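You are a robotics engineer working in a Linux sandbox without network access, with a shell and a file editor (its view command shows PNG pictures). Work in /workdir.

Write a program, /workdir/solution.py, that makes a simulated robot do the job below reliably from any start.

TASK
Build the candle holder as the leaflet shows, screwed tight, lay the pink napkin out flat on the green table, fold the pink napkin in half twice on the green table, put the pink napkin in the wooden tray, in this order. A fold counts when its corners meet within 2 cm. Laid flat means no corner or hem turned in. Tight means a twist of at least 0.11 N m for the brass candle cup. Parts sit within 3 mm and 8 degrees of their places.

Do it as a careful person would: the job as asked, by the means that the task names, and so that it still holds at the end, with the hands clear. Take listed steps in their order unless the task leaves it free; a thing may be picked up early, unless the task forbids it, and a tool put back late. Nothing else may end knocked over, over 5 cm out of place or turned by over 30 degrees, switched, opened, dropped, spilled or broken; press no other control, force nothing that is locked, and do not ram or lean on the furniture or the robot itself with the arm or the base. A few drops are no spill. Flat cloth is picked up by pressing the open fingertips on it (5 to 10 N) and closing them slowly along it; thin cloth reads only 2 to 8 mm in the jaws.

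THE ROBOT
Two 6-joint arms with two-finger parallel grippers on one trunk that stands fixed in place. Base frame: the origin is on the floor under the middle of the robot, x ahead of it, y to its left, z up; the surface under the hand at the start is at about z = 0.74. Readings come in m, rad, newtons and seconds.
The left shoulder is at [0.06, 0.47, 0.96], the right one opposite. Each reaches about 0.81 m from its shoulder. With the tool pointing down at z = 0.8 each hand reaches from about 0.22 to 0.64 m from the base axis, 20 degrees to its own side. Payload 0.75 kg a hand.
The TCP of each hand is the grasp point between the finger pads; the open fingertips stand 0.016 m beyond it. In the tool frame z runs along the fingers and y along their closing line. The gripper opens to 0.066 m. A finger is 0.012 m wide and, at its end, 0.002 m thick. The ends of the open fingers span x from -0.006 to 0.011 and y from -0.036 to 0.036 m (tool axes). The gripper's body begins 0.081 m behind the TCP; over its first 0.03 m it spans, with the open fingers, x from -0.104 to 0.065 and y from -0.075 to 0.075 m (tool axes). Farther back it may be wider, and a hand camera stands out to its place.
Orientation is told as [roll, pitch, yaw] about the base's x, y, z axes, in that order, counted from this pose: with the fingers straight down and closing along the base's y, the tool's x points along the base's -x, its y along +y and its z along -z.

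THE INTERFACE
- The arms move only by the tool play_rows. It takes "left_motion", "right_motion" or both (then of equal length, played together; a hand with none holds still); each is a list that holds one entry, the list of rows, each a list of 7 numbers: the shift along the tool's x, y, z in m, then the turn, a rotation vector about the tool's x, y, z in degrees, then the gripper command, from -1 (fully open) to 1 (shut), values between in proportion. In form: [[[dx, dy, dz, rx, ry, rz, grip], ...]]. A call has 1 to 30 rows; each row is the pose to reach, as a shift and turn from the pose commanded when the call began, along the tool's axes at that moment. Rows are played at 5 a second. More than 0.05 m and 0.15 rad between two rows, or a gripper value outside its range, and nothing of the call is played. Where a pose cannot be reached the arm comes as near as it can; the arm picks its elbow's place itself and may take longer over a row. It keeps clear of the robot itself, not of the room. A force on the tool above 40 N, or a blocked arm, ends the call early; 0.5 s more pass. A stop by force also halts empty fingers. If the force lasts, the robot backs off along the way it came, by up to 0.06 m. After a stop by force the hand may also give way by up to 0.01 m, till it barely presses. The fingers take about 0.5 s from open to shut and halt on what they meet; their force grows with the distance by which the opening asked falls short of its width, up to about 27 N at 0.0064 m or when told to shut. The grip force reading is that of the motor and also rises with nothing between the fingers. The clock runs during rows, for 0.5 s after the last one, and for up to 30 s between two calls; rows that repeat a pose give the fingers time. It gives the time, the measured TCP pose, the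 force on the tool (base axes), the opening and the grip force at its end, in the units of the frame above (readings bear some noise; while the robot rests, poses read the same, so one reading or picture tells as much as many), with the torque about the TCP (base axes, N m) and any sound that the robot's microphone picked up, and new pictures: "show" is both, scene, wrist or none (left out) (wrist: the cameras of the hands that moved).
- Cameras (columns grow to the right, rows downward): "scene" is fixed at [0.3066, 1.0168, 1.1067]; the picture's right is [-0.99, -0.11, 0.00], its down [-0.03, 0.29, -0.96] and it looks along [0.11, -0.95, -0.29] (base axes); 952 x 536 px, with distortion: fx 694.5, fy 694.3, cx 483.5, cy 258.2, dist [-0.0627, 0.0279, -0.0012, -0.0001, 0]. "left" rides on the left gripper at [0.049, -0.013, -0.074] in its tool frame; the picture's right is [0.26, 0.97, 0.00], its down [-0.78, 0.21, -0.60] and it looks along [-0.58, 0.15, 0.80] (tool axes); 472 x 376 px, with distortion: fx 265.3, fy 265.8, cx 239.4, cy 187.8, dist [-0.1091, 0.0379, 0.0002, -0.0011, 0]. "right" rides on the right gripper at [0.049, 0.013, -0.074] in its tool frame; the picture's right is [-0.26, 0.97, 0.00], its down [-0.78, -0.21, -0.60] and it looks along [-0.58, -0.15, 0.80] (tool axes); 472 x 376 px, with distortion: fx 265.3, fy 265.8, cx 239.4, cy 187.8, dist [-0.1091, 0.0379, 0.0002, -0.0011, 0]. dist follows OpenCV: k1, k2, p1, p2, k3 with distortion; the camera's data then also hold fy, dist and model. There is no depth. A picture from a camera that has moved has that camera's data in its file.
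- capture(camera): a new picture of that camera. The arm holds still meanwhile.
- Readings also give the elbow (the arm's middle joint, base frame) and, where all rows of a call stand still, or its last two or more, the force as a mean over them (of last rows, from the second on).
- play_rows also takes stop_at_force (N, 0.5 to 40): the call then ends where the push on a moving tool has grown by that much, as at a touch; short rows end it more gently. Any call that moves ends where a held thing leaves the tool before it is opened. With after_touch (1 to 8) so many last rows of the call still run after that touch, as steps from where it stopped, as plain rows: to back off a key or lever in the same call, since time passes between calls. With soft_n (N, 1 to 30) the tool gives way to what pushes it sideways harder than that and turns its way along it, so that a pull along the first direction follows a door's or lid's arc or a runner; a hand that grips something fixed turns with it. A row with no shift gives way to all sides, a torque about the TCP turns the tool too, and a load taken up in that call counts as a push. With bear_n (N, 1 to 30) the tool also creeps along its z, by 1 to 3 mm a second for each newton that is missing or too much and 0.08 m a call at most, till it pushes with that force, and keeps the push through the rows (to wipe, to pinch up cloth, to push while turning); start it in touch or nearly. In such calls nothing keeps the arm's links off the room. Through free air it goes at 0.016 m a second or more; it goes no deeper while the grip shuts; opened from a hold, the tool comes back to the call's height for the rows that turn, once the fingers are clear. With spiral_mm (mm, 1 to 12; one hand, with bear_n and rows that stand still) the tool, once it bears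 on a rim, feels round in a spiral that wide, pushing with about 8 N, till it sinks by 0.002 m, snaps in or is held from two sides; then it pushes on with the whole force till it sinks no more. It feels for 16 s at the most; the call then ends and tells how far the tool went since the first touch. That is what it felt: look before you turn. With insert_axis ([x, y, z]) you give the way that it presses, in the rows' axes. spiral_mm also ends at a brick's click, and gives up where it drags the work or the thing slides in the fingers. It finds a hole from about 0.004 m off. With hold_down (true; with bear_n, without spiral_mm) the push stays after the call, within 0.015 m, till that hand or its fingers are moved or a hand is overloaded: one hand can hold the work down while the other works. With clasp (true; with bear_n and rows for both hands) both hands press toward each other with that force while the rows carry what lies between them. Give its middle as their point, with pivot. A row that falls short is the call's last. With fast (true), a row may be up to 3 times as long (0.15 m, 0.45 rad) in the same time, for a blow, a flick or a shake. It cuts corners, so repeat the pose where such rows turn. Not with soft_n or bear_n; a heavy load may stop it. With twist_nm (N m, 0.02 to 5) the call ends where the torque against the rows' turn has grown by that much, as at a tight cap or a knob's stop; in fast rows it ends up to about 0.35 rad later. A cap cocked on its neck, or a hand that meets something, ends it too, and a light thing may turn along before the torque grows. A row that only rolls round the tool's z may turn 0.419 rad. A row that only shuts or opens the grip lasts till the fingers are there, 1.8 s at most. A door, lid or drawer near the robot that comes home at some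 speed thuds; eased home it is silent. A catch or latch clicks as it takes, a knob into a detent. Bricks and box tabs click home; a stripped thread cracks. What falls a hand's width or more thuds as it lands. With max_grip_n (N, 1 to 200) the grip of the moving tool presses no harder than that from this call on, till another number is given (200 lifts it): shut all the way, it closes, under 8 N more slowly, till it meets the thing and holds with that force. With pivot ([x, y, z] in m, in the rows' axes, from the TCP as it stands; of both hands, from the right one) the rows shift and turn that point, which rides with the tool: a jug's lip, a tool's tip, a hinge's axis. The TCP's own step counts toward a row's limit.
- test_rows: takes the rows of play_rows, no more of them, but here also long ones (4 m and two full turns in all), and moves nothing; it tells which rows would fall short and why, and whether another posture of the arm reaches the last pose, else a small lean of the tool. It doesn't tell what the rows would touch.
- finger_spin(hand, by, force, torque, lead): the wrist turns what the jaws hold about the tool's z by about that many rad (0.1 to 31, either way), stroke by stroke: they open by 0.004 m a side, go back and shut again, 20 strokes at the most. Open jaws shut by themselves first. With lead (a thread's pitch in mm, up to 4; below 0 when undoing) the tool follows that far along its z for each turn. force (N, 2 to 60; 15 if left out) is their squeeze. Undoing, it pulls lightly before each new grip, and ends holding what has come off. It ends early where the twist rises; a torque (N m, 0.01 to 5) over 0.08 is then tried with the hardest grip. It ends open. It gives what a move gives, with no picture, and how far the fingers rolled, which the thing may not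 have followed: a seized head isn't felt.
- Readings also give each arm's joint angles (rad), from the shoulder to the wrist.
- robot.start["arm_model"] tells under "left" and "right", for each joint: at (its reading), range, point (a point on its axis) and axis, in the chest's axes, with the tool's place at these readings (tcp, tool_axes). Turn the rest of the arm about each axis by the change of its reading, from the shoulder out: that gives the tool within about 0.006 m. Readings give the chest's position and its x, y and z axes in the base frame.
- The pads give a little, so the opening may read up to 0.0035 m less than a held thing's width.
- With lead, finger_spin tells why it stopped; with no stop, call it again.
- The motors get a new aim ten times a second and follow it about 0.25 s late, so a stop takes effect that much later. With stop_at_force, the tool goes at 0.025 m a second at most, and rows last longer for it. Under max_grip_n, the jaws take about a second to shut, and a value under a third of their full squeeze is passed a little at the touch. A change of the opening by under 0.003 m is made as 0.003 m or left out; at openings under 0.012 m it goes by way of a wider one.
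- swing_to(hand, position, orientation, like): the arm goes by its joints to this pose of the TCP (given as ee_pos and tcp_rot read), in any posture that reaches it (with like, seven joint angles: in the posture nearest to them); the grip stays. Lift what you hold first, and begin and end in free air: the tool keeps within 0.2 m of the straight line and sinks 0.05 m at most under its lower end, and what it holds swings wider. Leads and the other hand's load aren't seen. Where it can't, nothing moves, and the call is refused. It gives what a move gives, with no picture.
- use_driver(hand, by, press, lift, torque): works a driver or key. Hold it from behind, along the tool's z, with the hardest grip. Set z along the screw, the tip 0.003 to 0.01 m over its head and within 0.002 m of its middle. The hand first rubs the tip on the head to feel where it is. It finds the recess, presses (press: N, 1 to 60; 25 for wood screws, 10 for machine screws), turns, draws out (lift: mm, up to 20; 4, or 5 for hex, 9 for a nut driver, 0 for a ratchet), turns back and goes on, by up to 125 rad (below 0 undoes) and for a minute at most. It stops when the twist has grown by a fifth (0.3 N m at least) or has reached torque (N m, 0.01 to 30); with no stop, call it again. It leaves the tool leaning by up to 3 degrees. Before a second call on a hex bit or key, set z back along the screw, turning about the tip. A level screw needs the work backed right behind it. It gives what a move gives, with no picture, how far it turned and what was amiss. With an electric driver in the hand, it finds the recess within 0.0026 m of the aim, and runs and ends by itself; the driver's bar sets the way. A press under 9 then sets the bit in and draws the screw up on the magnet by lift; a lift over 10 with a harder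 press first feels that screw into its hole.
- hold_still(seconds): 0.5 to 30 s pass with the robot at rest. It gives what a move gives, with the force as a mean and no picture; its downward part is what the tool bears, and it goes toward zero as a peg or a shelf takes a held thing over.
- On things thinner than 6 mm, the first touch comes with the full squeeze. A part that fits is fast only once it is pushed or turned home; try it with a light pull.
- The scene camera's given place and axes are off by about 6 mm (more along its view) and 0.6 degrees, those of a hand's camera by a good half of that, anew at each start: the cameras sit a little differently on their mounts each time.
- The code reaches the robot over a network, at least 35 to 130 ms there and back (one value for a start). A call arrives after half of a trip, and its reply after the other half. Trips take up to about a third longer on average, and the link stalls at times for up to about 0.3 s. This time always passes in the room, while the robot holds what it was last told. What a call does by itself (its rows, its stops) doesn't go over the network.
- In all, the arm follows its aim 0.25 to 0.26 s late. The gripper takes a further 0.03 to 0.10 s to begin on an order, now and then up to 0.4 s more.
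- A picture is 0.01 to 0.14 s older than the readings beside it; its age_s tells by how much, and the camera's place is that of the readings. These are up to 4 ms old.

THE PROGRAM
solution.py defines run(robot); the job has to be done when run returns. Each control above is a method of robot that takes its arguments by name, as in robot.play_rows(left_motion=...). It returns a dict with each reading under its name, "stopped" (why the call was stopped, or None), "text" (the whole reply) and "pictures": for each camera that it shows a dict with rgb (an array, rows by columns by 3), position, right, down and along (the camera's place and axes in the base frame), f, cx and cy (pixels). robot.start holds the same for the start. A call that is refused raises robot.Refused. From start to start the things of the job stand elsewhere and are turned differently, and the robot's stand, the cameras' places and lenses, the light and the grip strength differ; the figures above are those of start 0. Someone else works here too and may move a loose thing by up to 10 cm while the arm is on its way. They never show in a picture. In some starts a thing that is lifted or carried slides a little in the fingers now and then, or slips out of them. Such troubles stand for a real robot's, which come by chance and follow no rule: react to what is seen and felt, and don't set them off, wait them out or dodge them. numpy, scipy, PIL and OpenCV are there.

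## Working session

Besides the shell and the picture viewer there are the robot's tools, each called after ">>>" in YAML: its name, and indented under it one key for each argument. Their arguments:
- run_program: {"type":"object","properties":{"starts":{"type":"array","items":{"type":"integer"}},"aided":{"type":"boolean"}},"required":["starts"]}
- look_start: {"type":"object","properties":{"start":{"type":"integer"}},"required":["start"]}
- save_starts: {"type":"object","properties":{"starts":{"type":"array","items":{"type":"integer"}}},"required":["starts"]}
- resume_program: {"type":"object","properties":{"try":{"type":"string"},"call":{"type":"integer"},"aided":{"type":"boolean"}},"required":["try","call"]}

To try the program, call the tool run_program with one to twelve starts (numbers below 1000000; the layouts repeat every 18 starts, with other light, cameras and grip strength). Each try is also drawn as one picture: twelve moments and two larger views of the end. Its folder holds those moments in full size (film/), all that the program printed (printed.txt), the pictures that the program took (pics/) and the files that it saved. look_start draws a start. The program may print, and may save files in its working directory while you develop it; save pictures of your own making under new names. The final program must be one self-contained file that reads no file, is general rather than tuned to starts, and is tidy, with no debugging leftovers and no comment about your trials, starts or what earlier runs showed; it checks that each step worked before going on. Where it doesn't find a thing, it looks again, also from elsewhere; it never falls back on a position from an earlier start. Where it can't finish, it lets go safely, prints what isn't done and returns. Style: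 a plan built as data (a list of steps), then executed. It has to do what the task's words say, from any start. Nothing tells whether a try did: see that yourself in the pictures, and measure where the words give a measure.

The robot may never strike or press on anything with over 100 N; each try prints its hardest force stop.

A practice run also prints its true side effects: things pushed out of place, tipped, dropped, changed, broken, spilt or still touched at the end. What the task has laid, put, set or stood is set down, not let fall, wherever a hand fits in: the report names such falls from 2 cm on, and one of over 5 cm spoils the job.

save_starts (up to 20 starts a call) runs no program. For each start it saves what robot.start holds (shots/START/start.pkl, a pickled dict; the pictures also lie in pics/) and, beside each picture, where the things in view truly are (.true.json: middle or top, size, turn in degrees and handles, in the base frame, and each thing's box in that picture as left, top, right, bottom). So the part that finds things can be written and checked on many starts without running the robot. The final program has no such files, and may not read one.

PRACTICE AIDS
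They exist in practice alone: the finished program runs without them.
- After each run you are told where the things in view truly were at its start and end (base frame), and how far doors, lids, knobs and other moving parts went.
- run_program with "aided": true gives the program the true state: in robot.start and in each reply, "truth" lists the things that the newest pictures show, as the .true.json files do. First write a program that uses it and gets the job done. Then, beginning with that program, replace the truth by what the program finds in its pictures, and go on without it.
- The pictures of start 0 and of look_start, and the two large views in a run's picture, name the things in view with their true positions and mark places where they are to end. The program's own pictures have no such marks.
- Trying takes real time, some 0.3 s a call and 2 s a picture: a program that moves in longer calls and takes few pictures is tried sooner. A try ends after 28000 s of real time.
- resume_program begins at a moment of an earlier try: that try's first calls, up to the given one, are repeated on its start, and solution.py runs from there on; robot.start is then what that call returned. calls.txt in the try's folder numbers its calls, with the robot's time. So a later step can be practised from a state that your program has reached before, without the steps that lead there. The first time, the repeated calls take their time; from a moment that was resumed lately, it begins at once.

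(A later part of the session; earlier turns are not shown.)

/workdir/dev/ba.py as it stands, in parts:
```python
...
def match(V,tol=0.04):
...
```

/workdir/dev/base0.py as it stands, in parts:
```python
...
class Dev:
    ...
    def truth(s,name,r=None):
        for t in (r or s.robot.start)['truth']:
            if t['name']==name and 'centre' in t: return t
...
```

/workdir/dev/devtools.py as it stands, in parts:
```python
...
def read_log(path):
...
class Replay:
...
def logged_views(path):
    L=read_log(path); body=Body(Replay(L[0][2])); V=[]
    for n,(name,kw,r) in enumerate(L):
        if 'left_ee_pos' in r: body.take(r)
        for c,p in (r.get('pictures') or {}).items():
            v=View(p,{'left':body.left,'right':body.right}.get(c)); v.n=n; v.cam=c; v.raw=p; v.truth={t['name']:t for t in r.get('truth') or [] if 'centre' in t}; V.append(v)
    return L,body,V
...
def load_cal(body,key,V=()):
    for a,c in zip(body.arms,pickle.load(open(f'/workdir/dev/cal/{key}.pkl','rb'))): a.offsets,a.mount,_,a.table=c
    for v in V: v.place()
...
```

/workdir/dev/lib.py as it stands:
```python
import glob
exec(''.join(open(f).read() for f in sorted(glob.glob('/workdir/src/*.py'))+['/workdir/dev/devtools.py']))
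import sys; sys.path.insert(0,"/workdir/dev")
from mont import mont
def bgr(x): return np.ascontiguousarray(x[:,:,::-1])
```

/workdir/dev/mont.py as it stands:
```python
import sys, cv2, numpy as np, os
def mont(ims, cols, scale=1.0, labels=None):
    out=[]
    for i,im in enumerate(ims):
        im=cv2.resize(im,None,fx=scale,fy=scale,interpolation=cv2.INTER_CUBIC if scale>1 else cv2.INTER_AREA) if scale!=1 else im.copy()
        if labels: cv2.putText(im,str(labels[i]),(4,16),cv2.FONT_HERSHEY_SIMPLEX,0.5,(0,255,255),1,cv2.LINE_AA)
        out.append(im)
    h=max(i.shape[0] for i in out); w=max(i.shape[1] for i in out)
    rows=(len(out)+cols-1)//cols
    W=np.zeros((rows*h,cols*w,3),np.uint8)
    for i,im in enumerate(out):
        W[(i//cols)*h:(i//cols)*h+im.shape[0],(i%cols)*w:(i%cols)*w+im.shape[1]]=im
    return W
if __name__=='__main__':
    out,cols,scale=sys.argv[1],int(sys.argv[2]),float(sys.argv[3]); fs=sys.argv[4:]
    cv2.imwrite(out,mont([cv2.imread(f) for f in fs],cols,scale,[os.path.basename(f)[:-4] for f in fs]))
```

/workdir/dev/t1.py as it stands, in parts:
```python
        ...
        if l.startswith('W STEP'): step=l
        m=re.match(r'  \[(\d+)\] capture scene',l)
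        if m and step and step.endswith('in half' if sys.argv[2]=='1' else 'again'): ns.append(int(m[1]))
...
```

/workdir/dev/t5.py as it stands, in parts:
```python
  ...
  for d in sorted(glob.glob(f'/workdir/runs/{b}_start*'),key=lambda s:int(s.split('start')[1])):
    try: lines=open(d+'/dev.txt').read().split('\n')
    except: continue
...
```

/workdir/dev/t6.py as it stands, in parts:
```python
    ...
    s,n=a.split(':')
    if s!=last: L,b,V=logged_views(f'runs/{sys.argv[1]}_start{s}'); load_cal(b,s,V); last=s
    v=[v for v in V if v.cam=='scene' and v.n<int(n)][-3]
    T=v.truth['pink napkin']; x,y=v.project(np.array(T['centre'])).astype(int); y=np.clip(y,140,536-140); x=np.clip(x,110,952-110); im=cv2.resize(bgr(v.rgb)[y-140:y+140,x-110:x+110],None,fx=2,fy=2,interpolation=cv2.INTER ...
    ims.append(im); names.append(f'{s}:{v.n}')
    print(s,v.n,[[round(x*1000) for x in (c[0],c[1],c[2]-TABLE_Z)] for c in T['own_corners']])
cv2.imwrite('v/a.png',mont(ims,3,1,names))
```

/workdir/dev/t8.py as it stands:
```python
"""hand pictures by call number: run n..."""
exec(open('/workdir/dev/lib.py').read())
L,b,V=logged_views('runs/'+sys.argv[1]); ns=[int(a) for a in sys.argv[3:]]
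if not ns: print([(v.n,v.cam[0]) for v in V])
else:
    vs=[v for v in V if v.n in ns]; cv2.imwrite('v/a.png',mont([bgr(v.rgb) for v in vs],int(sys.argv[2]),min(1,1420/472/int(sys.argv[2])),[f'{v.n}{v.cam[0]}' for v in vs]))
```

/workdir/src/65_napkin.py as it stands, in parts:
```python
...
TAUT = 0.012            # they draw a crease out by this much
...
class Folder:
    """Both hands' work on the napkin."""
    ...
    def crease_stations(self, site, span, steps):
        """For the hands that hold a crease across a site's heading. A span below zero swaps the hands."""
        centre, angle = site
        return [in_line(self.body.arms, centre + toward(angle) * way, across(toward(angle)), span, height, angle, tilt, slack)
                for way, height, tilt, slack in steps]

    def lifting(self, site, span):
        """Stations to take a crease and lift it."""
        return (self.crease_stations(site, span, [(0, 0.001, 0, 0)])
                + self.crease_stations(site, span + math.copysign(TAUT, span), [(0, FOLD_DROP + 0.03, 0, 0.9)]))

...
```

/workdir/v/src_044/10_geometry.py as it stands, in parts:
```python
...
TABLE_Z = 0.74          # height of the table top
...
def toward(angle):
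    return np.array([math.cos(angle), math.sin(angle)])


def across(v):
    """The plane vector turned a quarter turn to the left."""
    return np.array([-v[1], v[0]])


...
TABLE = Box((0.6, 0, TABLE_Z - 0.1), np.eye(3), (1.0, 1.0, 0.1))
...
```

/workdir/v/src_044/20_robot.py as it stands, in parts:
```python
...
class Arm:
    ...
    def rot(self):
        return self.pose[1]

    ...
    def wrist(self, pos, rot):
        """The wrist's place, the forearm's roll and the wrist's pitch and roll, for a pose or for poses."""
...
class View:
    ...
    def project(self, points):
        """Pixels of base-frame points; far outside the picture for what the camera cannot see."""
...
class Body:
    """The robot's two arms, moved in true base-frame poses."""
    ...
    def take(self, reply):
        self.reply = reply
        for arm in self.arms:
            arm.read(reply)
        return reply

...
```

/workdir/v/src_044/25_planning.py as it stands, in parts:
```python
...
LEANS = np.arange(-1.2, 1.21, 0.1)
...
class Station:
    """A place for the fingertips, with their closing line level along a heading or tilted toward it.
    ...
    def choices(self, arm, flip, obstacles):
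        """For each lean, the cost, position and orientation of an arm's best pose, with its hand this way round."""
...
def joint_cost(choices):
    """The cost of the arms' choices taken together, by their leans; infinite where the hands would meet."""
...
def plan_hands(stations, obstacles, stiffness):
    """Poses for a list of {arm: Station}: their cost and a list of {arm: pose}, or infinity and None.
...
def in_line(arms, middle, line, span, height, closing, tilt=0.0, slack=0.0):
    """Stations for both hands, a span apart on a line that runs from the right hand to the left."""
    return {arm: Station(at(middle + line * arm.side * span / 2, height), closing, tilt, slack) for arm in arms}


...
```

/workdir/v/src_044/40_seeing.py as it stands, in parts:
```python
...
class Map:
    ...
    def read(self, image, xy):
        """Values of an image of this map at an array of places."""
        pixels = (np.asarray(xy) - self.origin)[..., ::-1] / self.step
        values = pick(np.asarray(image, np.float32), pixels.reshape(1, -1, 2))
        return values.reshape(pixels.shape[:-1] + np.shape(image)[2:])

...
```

```bash
cd /workdir; cat > dev/t9.py <<'EOF'
"""scene crops at the hang and lay of fold 2: batch starts"""
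exec(open('/workdir/dev/lib.py').read())
import re
ims=[]; names=[]
for s in sys.argv[2:]:
    d=f'runs/{sys.argv[1]}_start{s}'; lines=open(d+'/dev.txt').read().split('\n'); step=None; n=None; ns=[]
    for l in lines:
        if l.startswith('W STEP'): step=l
        m=re.match(r'  \[(\d+)\] capture scene',l)
        if m and step and step.endswith('again'): ns.append(int(m[1]))
    L,b,V=logged_views(d); load_cal(b,s,V)
    for v in [v for v in V if v.cam=='scene' and v.n in ns[1:3]]:
        T=v.truth['pink napkin']; c=np.array(T['centre']); x,y=v.project(c).astype(int); y=np.clip(y,80,536-80)
        im=cv2.resize(bgr(v.rgb)[y-80:y+80,x-88:x+88],None,fx=4,fy=4,interpolation=cv2.INTER_CUBIC)
        for k,q in enumerate(T['own_corners']):
            p=((v.project(np.array(q))-[x-88,y-80])*4).astype(int); cv2.circle(im,tuple(int(a) for a in p),3,(0,255,255),-1); cv2.putText(im,str(k),tuple(int(a) for a in p),0,0.6,(0,255,255),1)
        ims.append(im); names.append(f'{s}:{v.n}')
    del L,V
cv2.imwrite('v/a.png',mont(ims,2,1,names))
EOF
python3 dev/t9.py 045 58 29
```

```text
(no output)
```

View /workdir/v/a.png

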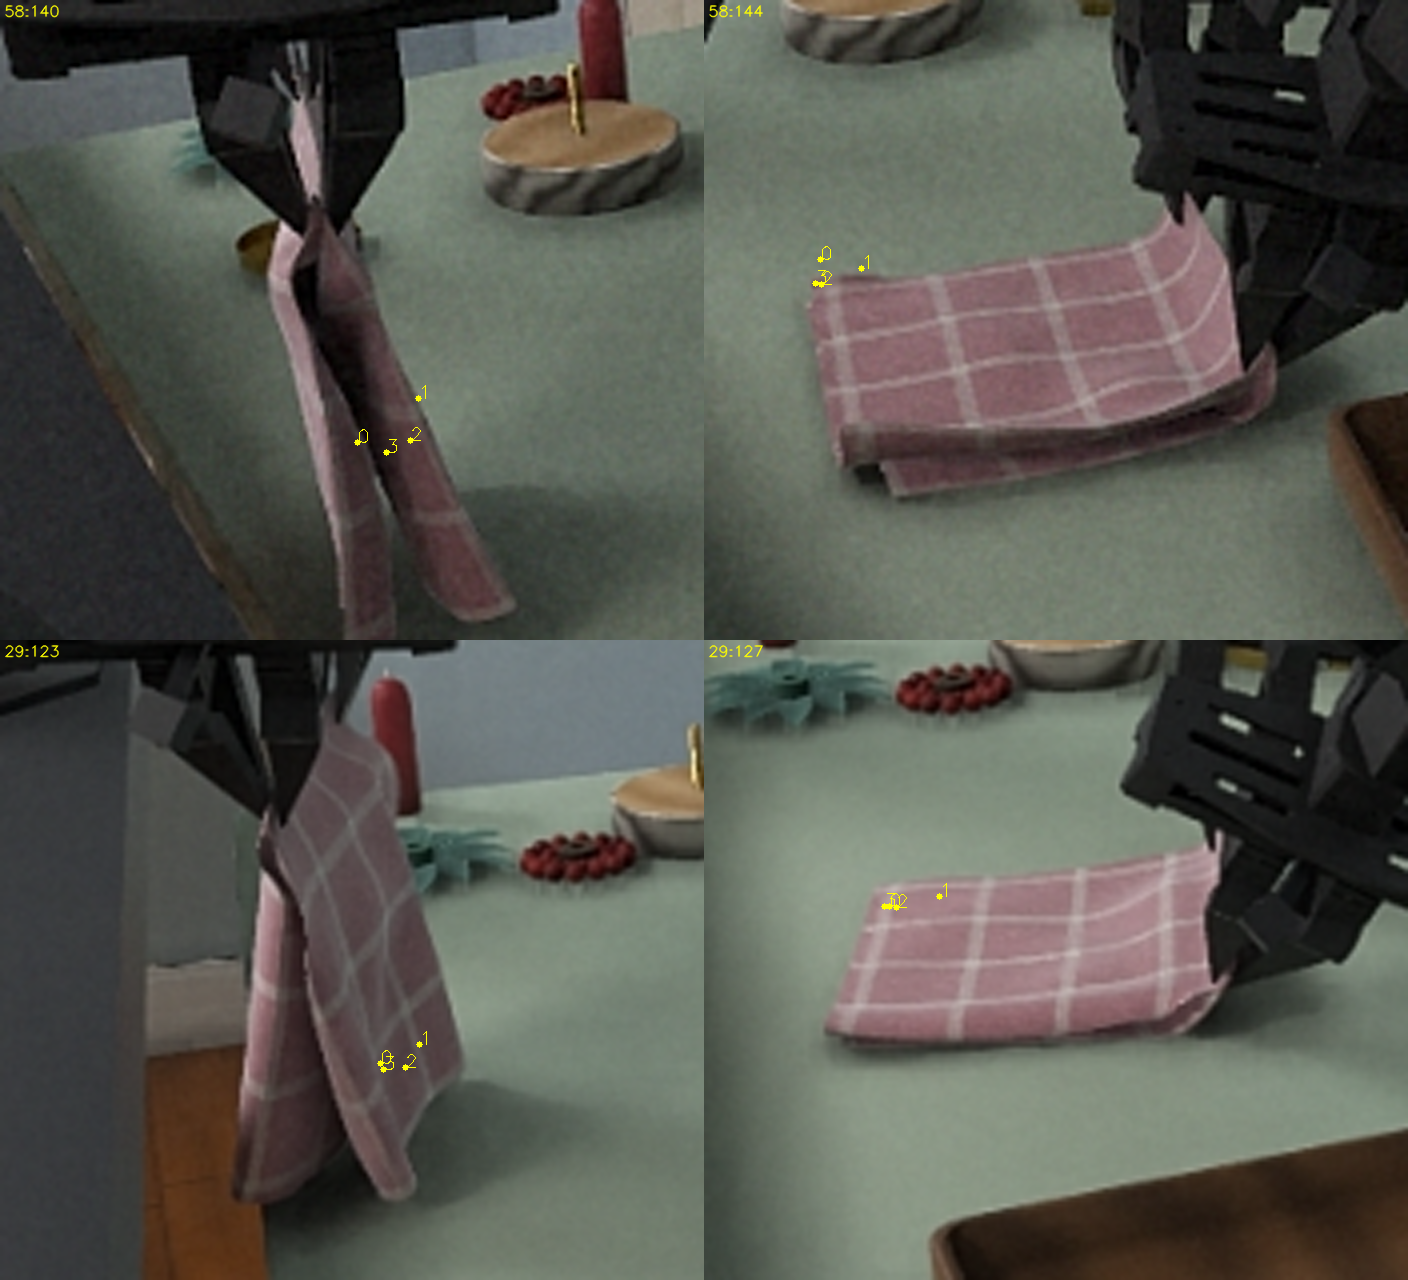

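```bash
cd /workdir; cat > dev/t10.py <<'EOF'
"""hand tips and tilts at the scene captures of the folds; left hand pictures at the second pinch"""
exec(open('/workdir/dev/lib.py').read())
import re
ims=[]; names=[]
for s in sys.argv[2:]:
    d=f'runs/{sys.argv[1]}_start{s}'; lines=open(d+'/dev.txt').read().split('\n'); step=None; ns=[]; ls=[]
    for l in lines:
        if l.startswith('W STEP'): step=l
        m=re.match(r'  \[(\d+)\] capture (\w+)',l)
        if m and step and step.endswith('again'): (ns if m[2]=='scene' else ls if m[2]=='left' else []).append(int(m[1]))
    L,b,V=logged_views(d); load_cal(b,s,V)
    for n in ns[1:3]:
        b.take([x[2] for x in L[:n+1] if 'left_ee_pos' in x[2]][-1])
        print(s,n,*[(a.name[0],(1000*(a.tip-[0,0,TABLE_Z])).round(),'z',a.rot[:,2].round(2)) for a in b.arms])
    for v in [v for v in V if v.n in ls[:3]]:
        ims.append(bgr(v.rgb)); names.append(f'{s}:{v.n}')
    del L,V
cv2.imwrite('v/a.png',mont(ims,3,1,names))
EOF
python3 dev/t10.py 045 11 22 29 65; for s in 11 22 29 65 4 47 40 58 0; do awk '/STEP fold the napkin in half$/{f=1} /half again/{f=0} f' runs/045_start$s/dev.txt | grep -E '^LOOK' | sed "s/.*True/$s/"; done
```

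```text
11 128 ('l', array([262.,  90., 155.]), 'z', array([-0.03, -0.2 , -0.98])) ('r', array([235., -30., 160.]), 'z', array([ 0.08,  0.48, -0.87]))
11 132 ('l', array([455.,  52.,  14.]), 'z', array([-0.23, -0.15, -0.96])) ('r', array([429., -69.,  19.]), 'z', array([-0.32,  0.56, -0.77]))
22 92 ('l', array([262.,  92., 155.]), 'z', array([-0.03, -0.19, -0.98])) ('r', array([238., -34., 156.]), 'z', array([ 0.07,  0.38, -0.92]))
22 96 ('l', array([458.,  53.,  15.]), 'z', array([-0.23, -0.16, -0.96])) ('r', array([430., -70.,  18.]), 'z', array([-0.23,  0.44, -0.87]))
29 123 ('l', array([263.,  92., 155.]), 'z', array([-0.04, -0.2 , -0.98])) ('r', array([239., -30., 158.]), 'z', array([ 0.09,  0.48, -0.87]))
29 127 ('l', array([452.,  51.,  16.]), 'z', array([-0.23, -0.15, -0.96])) ('r', array([428., -71.,  17.]), 'z', array([-0.32,  0.55, -0.77]))
65 121 ('l', array([261.,  91., 157.]), 'z', array([-0.05, -0.29, -0.96])) ('r', array([235., -30., 158.]), 'z', array([ 0.07,  0.39, -0.92]))
65 125 ('l', array([457.,  51.,  13.]), 'z', array([-0.24, -0.25, -0.94])) ('r', array([432., -70.,  17.]), 'z', array([-0.36,  0.46, -0.81]))
11 0.51 0.751 [[456, 241, 2], [509, -69, 6], [511, -75, 3], [453, 245, 1]]
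22 0.51 0.762 [[442, 244, 10], [499, -69, 1], [482, -84, 1], [436, 233, 1]]
29 0.51 0.755 [[456, 246, 1], [514, -70, 2], [507, -72, 1], [451, 246, 1]]
65 0.51 0.754 [[445, 249, 1], [500, -67, 4], [497, -73, 3], [439, 248, 1]]
4 0.5 0.76 [[442, 242, 12], [497, -70, 1], [480, -82, 1], [443, 236, 1]]
47 0.51 0.757 [[502, -77, 2], [498, -76, 1], [429, 239, 1], [444, 241, 3]]
40 0.51 0.753 [[444, 243, 10], [497, -70, 4], [498, -75, 1], [443, 242, 1]]
58 0.51 0.757 [[445, 240, 10], [498, -76, 2], [494, -83, 1], [444, 240, 1]]
0 0.51 0.756 [[453, 259, 8], [519, -59, 8], [509, -63, 1], [447, 256, 1]]
```

View /workdir/v/a.png

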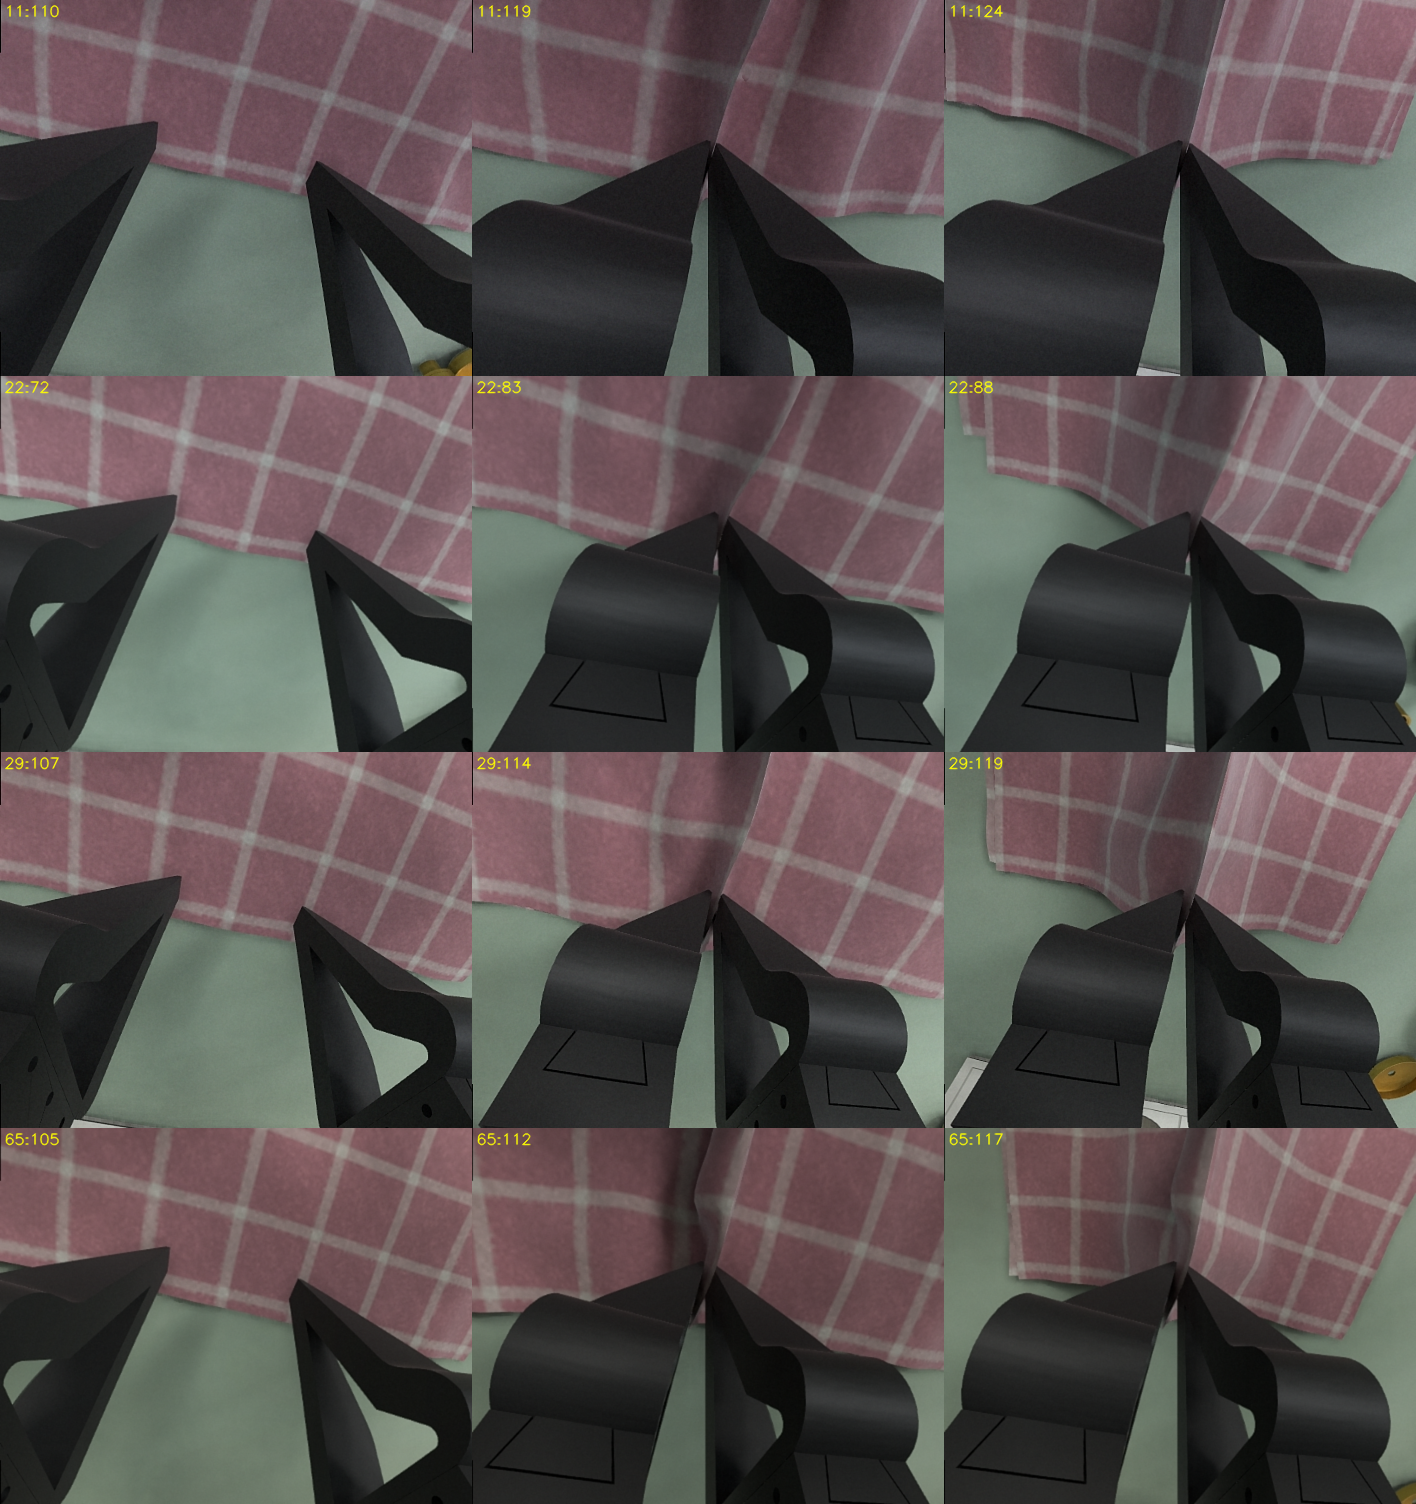

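```bash
cd /workdir; grep -E '^W|^LOOK' runs/046_start1/dev.txt | cut -c1-230; python3 dev/t8.py 046_start1 3 6 8 23 25 47 49
```

```text
W site (array([0.462, 0.   ]), 0.0)
LOOK 3 rt 6 area 0.992 [321. 281. 317. 312.] [430. 441.] [327. 324.] [25.  4.  5.  3.] True 0.98 0.751 [[615, 168, 2], [620, -154, 2], [294, -148, 1], [318, 126, 1]]
W tuck [0.2971 0.1652] [0.3112 0.1413]
W down [array([ 1., -1.,  2.])] [array([ 2., -1., 15.])]
W slid [array([-0., -2.,  2.])] [array([-7.,  7., 10.])]
LOOK 20 rt 42 area 0.986 [315. 282. 317. 311.] [426. 440.] [326. 323.] [24.  4.  4.  4.] True 0.98 0.751 [[615, 168, 2], [619, -153, 2], [294, -148, 1], [323, 121, 1]]
W sweep 1 317 0 0.01 7.07 [0.6077 0.1307] [ 0.6101 -0.1229]
W pinch [19, 16] [0.0018, 0.0054] [0.0018, 0.0054]
W carried [0.0018, 0.0018] [[682, 124, 286], [690, -107, 286], [657, -152, 2], [679, 108, 14]]
W carried [0.0018, 0.0018] [[353, 124, 8], [347, -116, 2], [576, -152, 1], [548, 125, 17]]
LOOK 44 rt 147 area 0.855 [267. 308. 274. 281.] [408. 392.] [280. 324.] [ 7.  7.  5. 30.] True 0.83 0.757 [[350, 156, 2], [348, -152, 2], [576, -152, 1], [548, 125, 17]]
W tuck [0.5813 0.1564] [0.5654 0.1345]
W square 0 0.2 (array([ 0.4445, -0.0044]), -0.01756152267997601)
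W down [array([ 3., -2.,  3.]), array([1., 1., 2.])] [array([-7.,  3., 16.]), array([ 2.,  2., 13.])]
W slid [array([ -7., -14.,   3.]), array([6., 3., 2.])] [array([ 6., -7., 11.]), array([7., 6., 1.])]
W slid [array([ -7., -14.,   3.]), array([5., 2., 2.])] [array([-10.,   3.,  17.]), array([7., 7., 1.])]
W slid [array([ -6., -14.,   3.]), array([5., 3., 2.])] [array([-10.,   2.,  16.]), array([6., 4., 1.])]
LOOK 63 rt 195 area 0.783 [247. 299. 266. 285.] [380. 397.] [275. 338.] [ 6.  4.  5. 44.] True 0.77 0.757 [[376, 161, 2], [355, -154, 3], [579, -132, 1], [572, 139, 17]]
W sweep -1 303 0 -0.06 6.52 [0.34  0.129] [ 0.325  -0.1132]
W pinch [16, 16] [0.0021, 0.0021] [0.0021, 0.0021]
W carried [0.0018, 0.0021] [[702, 131, 299], [682, -136, 273], [708, -153, 54], [708, 135, 49]]
W carried [0.0021, 0.0021] [[377, 122, 1], [377, -127, 3], [521, -136, 1], [565, 130, 24]]
W carried [0.0018, 0.0021] [[378, 110, 2], [371, -119, 8], [521, -136, 1], [565, 131, 25]]
LOOK 84 rt 378 area 0.795 [268. 306. 257. 282.] [391. 397.] [274. 326.] [11.  9.  7. 27.] True 0.78 0.765 [[323, 172, 3], [342, -145, 2], [551, -121, 1], [529, 166, 25]]
```

View /workdir/v/a.png

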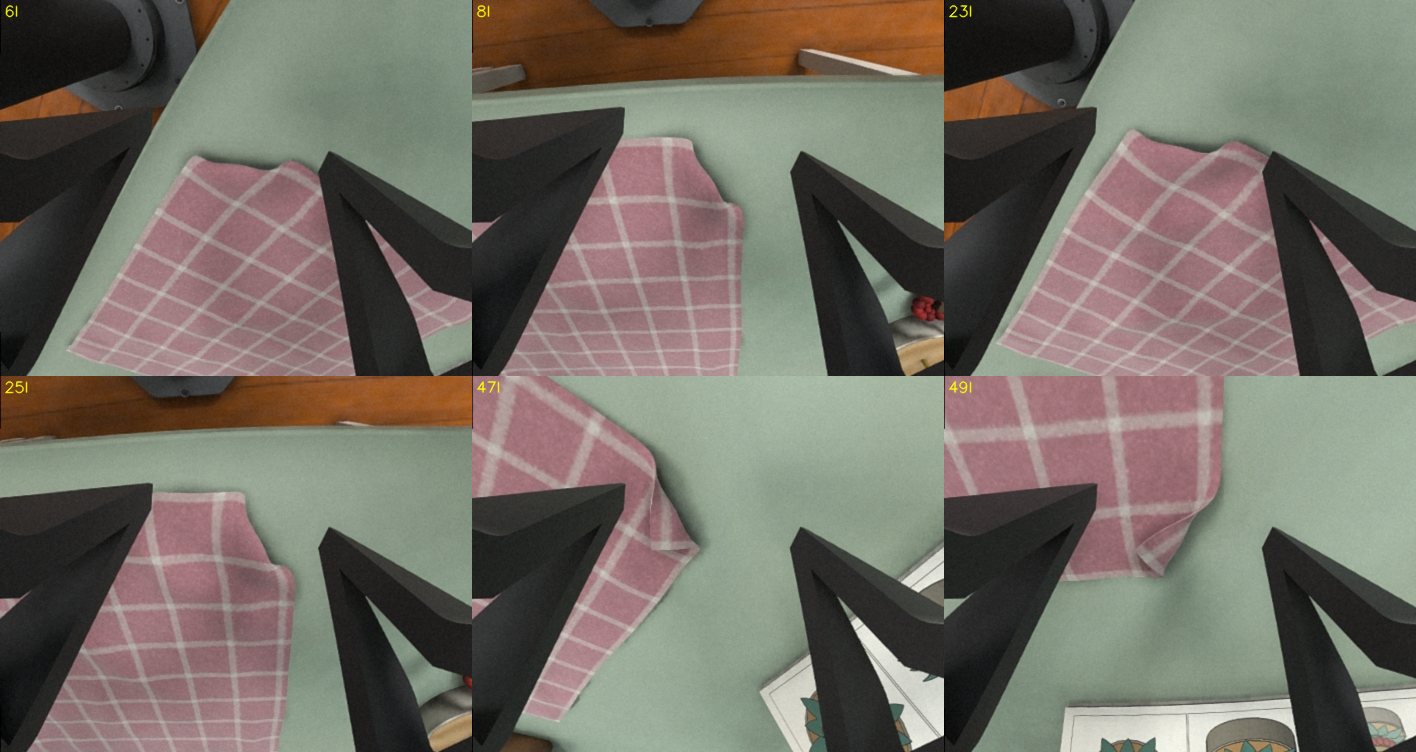

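```bash
cd /workdir; cat dev/t5.py; for b in 042 043 044 045; do echo "=== $b"; python3 dev/t5.py $b | cut -c1-330; done; tail -3 runs/046_start1/calls.txt; head -3 runs/046_start1/calls.txt
```

```text
import sys,re,glob
for b in sys.argv[1].split(','):
  for d in sorted(glob.glob(f'/workdir/runs/{b}_start*'),key=lambda s:int(s.split('start')[1])):
    try: lines=open(d+'/dev.txt').read().split('\n')
    except: continue
    out=[]; step=None
    for l in lines:
        if l.startswith('W STEP'):
            step=l[7:]
            if 'fold' in step: out.append('FLAT'); break
        if step and 'flat' in step:
            if l.startswith('W pinch'):
                w=re.findall(r'\[([^\]]*)\]',l)[-1]; out.append('p('+','.join(str(round(float(x)*1000)) for x in w.split(','))+')')
            if l.startswith('W square'): out.append('sq')
            if l.startswith('LOOK'): out.append(l.split()[5][:4])
    if out: print(d.split('/')[-1],' '.join(out))
=== 042
=== 043
=== 044
044_start0 0.32 p(2,2) 0.96 sq 0.99 p(2,0) 0.98 p(2,2) 0.99 FLAT
044_start1 0.35 p(12,2) 0.96 sq 0.97 sq 0.95 sq 0.97 sq 0.97 p(2,2) 0.97 sq 0.95 sq 0.97 sq 0.97 sq 0.97 p(2,2) 0.99 sq 0.98 p(2,2) 0.98 p(0,2) 0.95 p(2,2) 0.96 p(2,7) 0.93 p(2,2) 0.91 p(2,2) 0.84
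044_start3 0.54 p(2,2) 0.96 sq 0.97 FLAT
044_start4 0.32 p(2,2) 0.97 sq 1.00 FLAT
044_start8 0.35 p(2,3) 0.84 p(2,2) 0.91 sq 0.98 FLAT
044_start10 0.34 p(2,2) 0.92 sq 0.89 sq 0.87 p(5,2) 0.92 p(2,2) 0.97 sq 1.00 FLAT
044_start11 0.29 p(2,0) 0.32 p(3,3) 0.43 p(2,2) 0.76 p(2,2) 0.96 sq 0.99 FLAT
044_start15 0.25 p(2,8) 0.35 p(2,2) 0.45 p(2,2) 0.89 p(2,2) 0.96 sq 0.91 sq 0.95 sq 0.92 sq 0.91 p(0,2) 0.91 p(2,2) 0.91 p(0,2) 0.90 p(2,2) 0.86 p(0,2) 0.86
044_start22 0.32 p(1,2) 0.98 sq 0.99 FLAT
044_start29 0.29 p(2,2) 0.95 sq 0.98 FLAT
044_start33 0.24 p(2,1) 0.57 p(3,2) 0.70 p(2,2) 0.93 p(0,2) 0.90 p(2,2) 0.97 sq 1.00 FLAT
=== 045
045_start0 0.32 p(2,2) 0.92 sq 0.88 sq 0.99 FLAT
045_start3 0.48 p(2,2) 0.95 sq 0.97 FLAT
045_start4 0.32 p(2,2) 0.97 FLAT
045_start8 0.35 p(2,2) 0.90 p(2,2) 0.97 sq 0.98 FLAT
045_start10 0.35 p(5,2) 0.93 p(1,2) 0.82 p(0,2) 0.83 p(2,3) 0.88 p(2,2) 0.97 p(2,2) 0.98
045_start11 0.29 p(2,2) 0.87 p(0,2) 0.9 p(2,2) 1.00 FLAT
045_start22 0.33 p(2,2) 0.98 FLAT
045_start29 0.29 p(2,2) 0.94 sq 0.97 sq 0.96 sq 1.00 FLAT
045_start40 0.33 p(2,2) 0.98 FLAT
045_start47 0.29 p(2,2) 0.68 p(2,2) 0.92 sq 0.99 FLAT
045_start58 0.33 p(2,2) 0.92 p(2,0) 0.91 p(0,0) 0.93 p(2,2) 1.00 FLAT
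045_start65 0.29 p(2,2) 0.92 p(2,2) 0.96 sq 1.00 FLAT
289 482.0 s play_rows
290 482.1 s capture
291 482.2 s capture
1 2.0 s play_rows
2 2.1 s capture
3 2.2 s capture
```

```bash
cd /workdir; cat dev/g12.py; cat dev/lib.py; grep -n "max_grip_n" src/*.py; sed -n '/^def attitude/,/^class Box/p;/^def hand_box/,$p' src/10_geometry.py; sed -n '/def clearance/,/^    def /p' src/5*.py
```

```text
"""offline planning over all layouts"""
import sys,re,time; sys.path.insert(0,'/workdir/dev')
exec(open('/workdir/dev/lib.py').read())
LEAF={1:((0.688,0.459),(0.709,0.021)),2:((0.655,0.47),(0.685,0.038)),4:((0.635,0.443),(0.699,0.024)),6:((0.522,0.27),(0.638,-0.137)),8:((0.687,0.378),(0.691,-0.069)),12:((0.6755,0.525),(0.67,0.095)),0:((0.666,0.397),(0.627,-0.034)),3:((0.694,0.409),(0.691,-0.015)),10:((0.758,0.416),(0.788,-0.023)),16:((0.723,0.348),(0.727,-0.083)),17:((0.614,0.456),(0.612,0.025)),11:((0.638,0.396),(0.686,-0.032)),7:((0.63,0.42),(0.71,0.0)),13:((0.69,0.52),(0.66,0.11)),14:((0.685,0.48),(0.685,0.06))}
L=read_log('runs/006_start1'); body=Body(Replay(L[0][2]))
class N: pass
def fake(k):
    l=open('v/lay.txt').read().split('\n')[k]; front,ty,tx,tyy,ta=[float(x) for x in re.findall(r'-?\d+\.\d+',l)[:5]]
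    r=Room.__new__(Room); r.tray=(np.array([tx-0.005,tyy]),math.radians(ta+90)); r.built=list(PARTS); r.places={p:np.array([max(0.36,front+0.09),ty+0.38]) for p in PARTS}
    a,b=map(np.array,LEAF.get(k,((front+0.41,ty+0.42),(front+0.41,ty)))); s=np.r_[unit(a-b),0]; n=np.r_[-across(s),0]; up=n*0.5+UP*0.866
    r.leaflet=Box(at((a+b)/2)+up*0.15,np.stack([s,up,np.cross(s,up)],1),(0.215,0.17,0.005))
    r.edge=np.array([[front-0.008,ty-0.5],[0.95,ty-0.5],[0.95,ty+0.5],[front-0.008,ty+0.5]],np.float32)[:,None]
    f=Folder.__new__(Folder); f.body=body; f.room=r; return f
def shape(f,c,a,hx,hy):
    n=Napkin.__new__(Napkin); n.quad=c+np.array([(-1,1),(-1,-1),(1,-1),(1,1)])*(hx,hy)@turn(UP*a)[:2,:2].T; n.area=4*hx*hy; n.middle,n.angle,n.sizes=fit_rectangle(n.quad); n.centre=c
    n.rim=np.concatenate([np.linspace(p,q,int(norm(p-q)*1000),endpoint=False) for p,q in zip(n.quad,np.roll(n.quad,-1,0))]); n.corners=[]; n.map=N(); n.map.step=0.001
    n.chord=lambda xy,w:(lambda h:(xy-((xy-c)@w+h)*w,xy+(h-(xy-c)@w)*w))(hx if abs(w@toward(a))>0.7 else hy)
    f.napkin=n; return n
out=[]; dev_variant=lambda b:0
def say(*a):
    if a[0] in('W fold','W site'): out.append(a)
    if a[0] in('W carry kind',): print('carry',a[1:],end=' ')
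class Stop(Exception): pass
def sway(o): return [round(float(np.abs(np.diff(l)).sum()),1) for l in o[4]]
for k in map(int,sys.argv[1:]) if len(sys.argv)>1 else range(18):
    f=fake(k); t=time.time(); print(k,end=' ')
    try:
        f.choose_site(); c,a=f.site; print('site',c.round(2),round(a,2),end=' | ')
        shape(f,c,a,0.16,0.16)
        body.view=f.pinch=f.carry=f.release=lambda *a,**k:None; n_=f.napkin; n_.is_flat=lambda:True
        f.look=lambda c=None:shape(f,*out[-1][2],0.08,0.16); f.fold_once(); s1=out[-1][2]; print('f1',s1[0].round(2),round(s1[1],2),sway(out[-1]),round(time.time()-t),end=' | ')
        for v in (0,):
          try:
            dev_variant=lambda b:v; shape(f,*s1,0.081,0.16)
            f.look=lambda c=None:shape(f,*out[-1][2],0.08,0.08); f.fold_again(); print('f2',out[-1][2][0].round(2),round(out[-1][2][1],2),sway(out[-1]),end=' ')
            if v==0: f.plan_carry()
          except Failed as e: print('FAILED',str(e)[4:20],end=' ')
        print(round(time.time()-t),flush=True)
    except Failed as e: print('FAILED',e,round(time.time()-t))
import glob
exec(''.join(open(f).read() for f in sorted(glob.glob('/workdir/src/*.py'))+['/workdir/dev/devtools.py']))
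import sys; sys.path.insert(0,"/workdir/dev")
from mont import mont
def bgr(x): return np.ascontiguousarray(x[:,:,::-1])
def attitude(yaw, lean=0.0):
    """Tool orientation: fingers down, closing across the heading yaw, their tips leaning out along it."""
    return turn(UP * yaw) @ turn([0, -lean, 0]) @ DOWN


def yaw_of(rot):
    return heading(rot[:2, 1]) - math.pi / 2


def between(a, b, share):
    """The pose a share of the way from pose a to pose b."""
    return a[0] + share * (b[0] - a[0]), turn(share * turn_of(b[1] @ a[1].T)) @ a[1]


def fit_rectangle(points):
    """The smallest rectangle round plane points: its centre, the heading nearest to x of a side, and its sizes."""
    centre, sizes, degrees = cv2.minAreaRect((1000 * points).astype(np.float32))
    quarters = round(degrees / 90)
    return np.array(centre) / 1000, math.radians(degrees - 90 * quarters), np.roll(sizes, quarters) / 1000


class Box:
def hand_box(pose):
    """The gripper's body and wrist, with the TCP at this pose or these poses."""
    return Box(pose[0] + pose[1] @ [-0.0195, 0, -0.135], pose[1], [0.0845, 0.075, 0.06])


STAND = Box((-0.1, 0, 0.81), np.eye(3), (0.28, 0.7, 0.03))     # the slab that carries the arms
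TABLE = Box((0.6, 0, TABLE_Z - 0.1), np.eye(3), (1.0, 1.0, 0.1))


def raised(pose, height):
    return pose[0] + UP * height, pose[1]


def tipped(tip, rot):
    """The pose that has the fingertips over tip, with their lower edge at its height."""
    return tip - rot @ [0.003, 0, TIP] + 0.005 * np.abs(rot[..., 2, :1]) * UP, rot


def cheapest(cost, pos, rot, complaint):
    """The pose of least cost."""
    best = np.argmin(cost)
    if not np.isfinite(cost[best]):
        raise Failed(complaint)
    return pos[best], rot[best]


    def clearance(self, centre, angle, half):
        """The room round a rectangle on the table, up to the nearest thing and up to the table's edge."""
        corners = centre + np.array([(1, 1), (1, -1), (-1, 1), (-1, -1)]) * half @ turn(UP * angle)[:2, :2].T
        return (min(slab(centre, angle, half, 0.02).gap(box) for box in self.boxes()),
                min(cv2.pointPolygonTest(self.edge, tuple(corner), True) for corner in corners))

    def free_spots(self, arm, part, radius, liking):
```

```bash
cd /workdir; cat > dev/g13.py <<'EOF'
exec(open('/workdir/dev/lib.py').read())
L=read_log('runs/006_start1'); body=Body(Replay(L[0][2])); Lf,Rt=body.arms
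def opts(arm,tip,ang,tilt,flip):
    c,pos,rot=Station(tip,ang,tilt,0).choices(arm,flip,[TABLE]); return c,pos,rot
# which flips are used at the pinch
site=(np.array([0.39,0.075]),1.745)
st=in_line(body.arms,site[0],across(toward(site[1])),-0.118,0.001,site[1])
for fl in itertools.product((1,-1),repeat=2):
    ch=[st[a].choices(a,f,[TABLE]) for a,f in zip(body.arms,fl)]; c=joint_cost(ch)
    if np.isfinite(c).any():
        i,j=np.nonzero(np.isfinite(c)); k=np.unravel_index(c.argmin(),c.shape); print(fl,LEANS[list(k)].round(1),'L',LEANS[[i.min(),i.max()]].round(1),'R',LEANS[[j.min(),j.max()]].round(1),[a.wrist(x[1][kk],x[2][kk])[3:].round(2) for a,x,kk in zip(body.arms,ch,k)])
flips=eval(sys.argv[1]); leans=eval(sys.argv[2])
for ang in (1.745+1.2,1.745,1.745-math.pi+0.0,-1.1,-0.85,-0.6,-0.3,0):
  a=ang if ang>1 else ang+math.pi      # heading of the crease's normal as at the pinch
  sgn=1 if ang>1 else -1
  print('ang',round(ang,2))
  for x in (0.36,0.40,0.44,0.48):
    row=[]
    for y in (-0.04,0,0.04,0.08,0.12):
        res=[]
        for arm,f,le in zip(body.arms,flips,leans):
            best=-1
            for t in np.arange(0,1.5,0.1):
                h=max(0.013,0.075*math.sin(t)-0.097*math.cos(t)+0.012)
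                s=in_line(body.arms,np.array([x,y])-0.055*toward(ang),across(toward(a)),-0.13,h,a,sgn*t)[arm]
                c=s.choices(arm,f,[TABLE])[0]
                if np.isfinite(c[int(round((le+1.2)*10))]): best=t
            res.append(round(best,1))
        row.append('%4.1f/%4.1f'%tuple(res))
    print('  ',x,*row)
EOF
python3 dev/g13.py "(1,1)" "(0.3,-0.4)" | head -5
```

```text
(-1, 1) [-0.1 -0.2] L [-0.3 -0.1] R [-0.2 -0.1] [array([-0.08,  1.23, -0.89]), array([-0.19,  1.12, -2.08])]
(-1, -1) [-0.3  0.4] L [-0.3 -0.1] R [0.4 0.6] [array([-0.23,  1.5 , -0.82]), array([-0.42,  0.96,  1.26])]
ang 2.95
   0.36  0.2/ 0.6  0.3/ 0.6  0.5/ 0.6  0.6/ 0.6  0.7/ 0.4
   0.4  0.0/ 0.6  0.2/ 0.6  0.3/ 0.6  0.4/ 0.4  0.5/ 0.2
```

```bash
cd /workdir; python3 dev/g13.py "(-1,-1)" "(-0.3,0.4)" | tail -40
```

```text
ang 2.95
   0.36  0.2/ 0.7  0.4/ 0.7  0.5/ 0.7  0.6/ 0.6  0.7/ 0.4
   0.4  0.0/ 0.7  0.2/ 0.7  0.3/ 0.6  0.4/ 0.4  0.5/ 0.1
   0.44 -1.0/ 0.6  0.0/ 0.5  0.1/ 0.3  0.2/ 0.1  0.3/-1.0
   0.48 -1.0/ 0.4 -1.0/ 0.2 -1.0/ 0.1  0.0/-1.0  0.1/-1.0
ang 1.75
   0.36 -1.0/ 0.1 -1.0/ 0.2 -1.0/ 0.2 -1.0/ 0.3  0.0/ 0.4
   0.4 -1.0/ 0.1 -1.0/ 0.2 -1.0/ 0.2 -1.0/ 0.3 -1.0/ 0.4
   0.44 -1.0/ 0.1 -1.0/ 0.2 -1.0/ 0.3 -1.0/ 0.3 -1.0/ 0.4
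   0.48 -1.0/ 0.2 -1.0/ 0.2 -1.0/ 0.3 -1.0/ 0.4 -1.0/ 0.5
ang -1.4
   0.36  0.7/-1.0  0.7/-1.0  0.7/-1.0  0.7/-1.0  0.7/-1.0
   0.4  0.7/ 0.4  0.7/ 0.3  0.7/ 0.1  0.7/-1.0  0.7/-1.0
   0.44  0.7/ 0.4  0.7/ 0.2  0.7/ 0.0  0.7/-1.0  0.7/-1.0
   0.48 -1.0/ 0.3 -1.0/ 0.1  0.7/-1.0  0.7/-1.0  0.7/-1.0
ang -1.1
   0.36  0.7/-1.0  0.7/-1.0  0.7/-1.0  0.7/-1.0  0.7/-1.0
   0.4  0.7/ 0.1  0.7/ 0.1  0.7/ 0.1  0.7/ 0.1  0.7/-1.0
   0.44  0.7/ 0.5  0.7/ 0.5  0.7/ 0.3  0.7/ 0.0  0.7/-1.0
   0.48  0.7/ 0.7  0.7/ 0.5  0.7/ 0.2  0.7/-1.0  0.7/-1.0
ang -0.85
   0.36  0.6/-1.0  0.5/-1.0  0.5/-1.0  0.5/-1.0  0.5/-1.0
   0.4  0.6/ 0.0  0.6/ 0.0  0.6/ 0.0  0.6/ 0.0  0.6/ 0.0
   0.44  0.7/ 0.4  0.6/ 0.4  0.6/ 0.4  0.6/ 0.4  0.6/ 0.0
   0.48  0.7/ 0.7  0.7/ 0.7  0.7/ 0.6  0.7/ 0.2  0.7/-1.0
ang -0.6
   0.36  0.4/-1.0  0.3/-1.0  0.3/-1.0  0.3/-1.0  0.4/-1.0
   0.4  0.4/ 0.1  0.4/ 0.1  0.4/ 0.1  0.4/ 0.1  0.4/ 0.1
   0.44  0.5/ 0.4  0.5/ 0.4  0.5/ 0.4  0.5/ 0.4  0.5/ 0.4
   0.48  0.5/ 0.7  0.5/ 0.7  0.6/ 0.7  0.6/ 0.7  0.5/ 0.3
ang -0.3
   0.36  0.3/-1.0  0.2/ 0.0  0.2/ 0.0  0.2/ 0.0  0.2/ 0.0
   0.4  0.3/ 0.4  0.3/ 0.4  0.2/ 0.4  0.2/ 0.4  0.2/ 0.4
   0.44  0.4/ 0.5  0.3/ 0.6  0.3/ 0.6  0.3/ 0.6  0.3/ 0.6
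   0.48  0.4/ 0.5  0.4/ 0.6  0.3/ 0.7  0.3/ 0.7  0.3/ 0.7
ang 0
   0.36  0.2/ 0.0  0.2/ 0.1  0.1/ 0.1  0.1/ 0.3  0.0/ 0.4
   0.4  0.6/ 0.1  0.2/ 0.1  0.2/ 0.2  0.1/ 0.6  0.1/ 0.6
   0.44  0.6/ 0.2  0.3/ 0.2  0.2/ 0.3  0.2/ 0.6  0.1/ 0.7
   0.48  0.6/ 0.2  0.4/ 0.3  0.3/ 0.3  0.2/ 0.4  0.2/ 0.7
```

```bash
cd /workdir; cat > dev/g13.py <<'EOF'
exec(open('/workdir/dev/lib.py').read())
L=read_log('runs/006_start1'); body=Body(Replay(L[0][2])); Lf,Rt=body.arms
f=Folder.__new__(Folder); f.body=body
start=(np.array([0.39,0.075]),1.745-math.pi); span=0.118
steps=eval(sys.argv[1])
for ang in (-1.0,-0.75,-0.5,-0.25,0,0.25):
  print('ang',round(ang,2))
  for x in (0.38,0.41,0.44,0.47):
    row=[]
    for y in (-0.04,0,0.04,0.08,0.12):
        site=np.array([x,y]),ang
        c,p=plan_hands(f.lifting(start,span)+f.crease_stations(site,span+TAUT,steps),[TABLE],60)
        if p:
            t=[math.asin(p[-1][a][1][2,1]*np.sign(p[-1][a][1][:2,1]@toward(ang))) for a in body.arms]
            sw=max(np.ptp([math.atan2(q[a][1][2,0],-q[a][1][2,2]) for q in p]) for a in body.arms)
            row.append('%4.1f/%4.1f s%.1f'%(*t,sw))
        else: row.append('      -       ')
    print('  ',x,*row)
EOF
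python3 dev/g13.py "[(0.12,0.17,0.3,0.9),(0.11,0.152,0.3,0.9),(0.03,0.107,0.6,0.9),(-0.055,0.035,1.0,0.75)]"
```

```text
ang -1.0
   0.38  0.7/ 0.2 s0.1  0.5/ 0.2 s0.1       -              -              -       
   0.41  0.7/ 0.4 s0.1  0.7/ 0.4 s0.1  0.7/ 0.4 s0.1  0.7/ 0.2 s0.0       -       
   0.44  0.7/ 0.4 s0.0  0.7/ 0.4 s0.0  0.7/ 0.2 s0.0  0.7/ 0.2 s0.0       -       
   0.47  0.5/ 0.2 s0.6  0.7/ 0.4 s0.0  0.7/ 0.5 s0.0  0.7/ 0.2 s0.0  0.7/ 0.2 s0.2
ang -0.75
   0.38  0.4/ 0.2 s0.1  0.4/ 0.2 s0.1  0.4/ 0.2 s0.1       -              -       
   0.41  0.5/ 0.4 s0.1  0.5/ 0.4 s0.1  0.5/ 0.4 s0.1  0.5/ 0.4 s0.1  0.5/ 0.2 s0.0
   0.44  0.7/ 0.5 s0.0  0.5/ 0.5 s0.0  0.5/ 0.5 s0.0  0.5/ 0.5 s0.0  0.5/ 0.4 s0.0
   0.47  0.7/ 0.7 s0.0  0.7/ 0.7 s0.0  0.7/ 0.7 s0.0  0.5/ 0.5 s0.0  0.5/ 0.5 s0.0
ang -0.5
   0.38  0.4/ 0.2 s0.3  0.4/ 0.2 s0.3  0.4/ 0.2 s0.3  0.4/ 0.2 s0.3       -       
   0.41  0.4/ 0.4 s0.0  0.4/ 0.4 s0.0  0.4/ 0.4 s0.0  0.4/ 0.4 s0.0  0.4/ 0.4 s0.0
   0.44  0.4/ 0.6 s0.0  0.4/ 0.6 s0.0  0.4/ 0.6 s0.0  0.4/ 0.6 s0.0  0.4/ 0.6 s0.0
   0.47  0.4/ 0.7 s0.0  0.4/ 0.7 s0.0  0.4/ 0.7 s0.0  0.4/ 0.7 s0.0  0.6/ 0.7 s0.0
ang -0.25
   0.38  0.2/ 0.4 s0.1  0.2/ 0.4 s0.1  0.2/ 0.4 s0.1  0.2/ 0.4 s0.1  0.2/ 0.2 s0.0
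   0.41  0.2/ 0.5 s0.1  0.2/ 0.5 s0.0  0.2/ 0.5 s0.0  0.2/ 0.5 s0.0  0.2/ 0.5 s0.0
   0.44  0.4/ 0.5 s0.0  0.2/ 0.5 s0.0  0.2/ 0.7 s0.0  0.2/ 0.7 s0.0  0.2/ 0.7 s0.0
   0.47  0.4/ 0.5 s0.0  0.4/ 0.8 s0.1  0.2/ 0.7 s0.0  0.2/ 0.8 s0.0  0.2/ 0.8 s0.0
ang 0
   0.38       -              -              -              -              -       
   0.41       -              -         0.2/ 0.7 s0.1       -         0.2/ 0.7 s0.1
   0.44       -              -         0.2/ 0.7 s0.1       -         0.2/ 0.7 s0.1
   0.47       -              -         0.2/ 0.7 s0.1  0.2/ 0.7 s0.0  0.2/ 0.7 s0.0
ang 0.25
   0.38       -              -              -              -              -       
   0.41       -              -              -              -              -       
   0.44       -              -              -              -              -       
   0.47       -              -              -              -         0.2/ 0.5 s0.1
```

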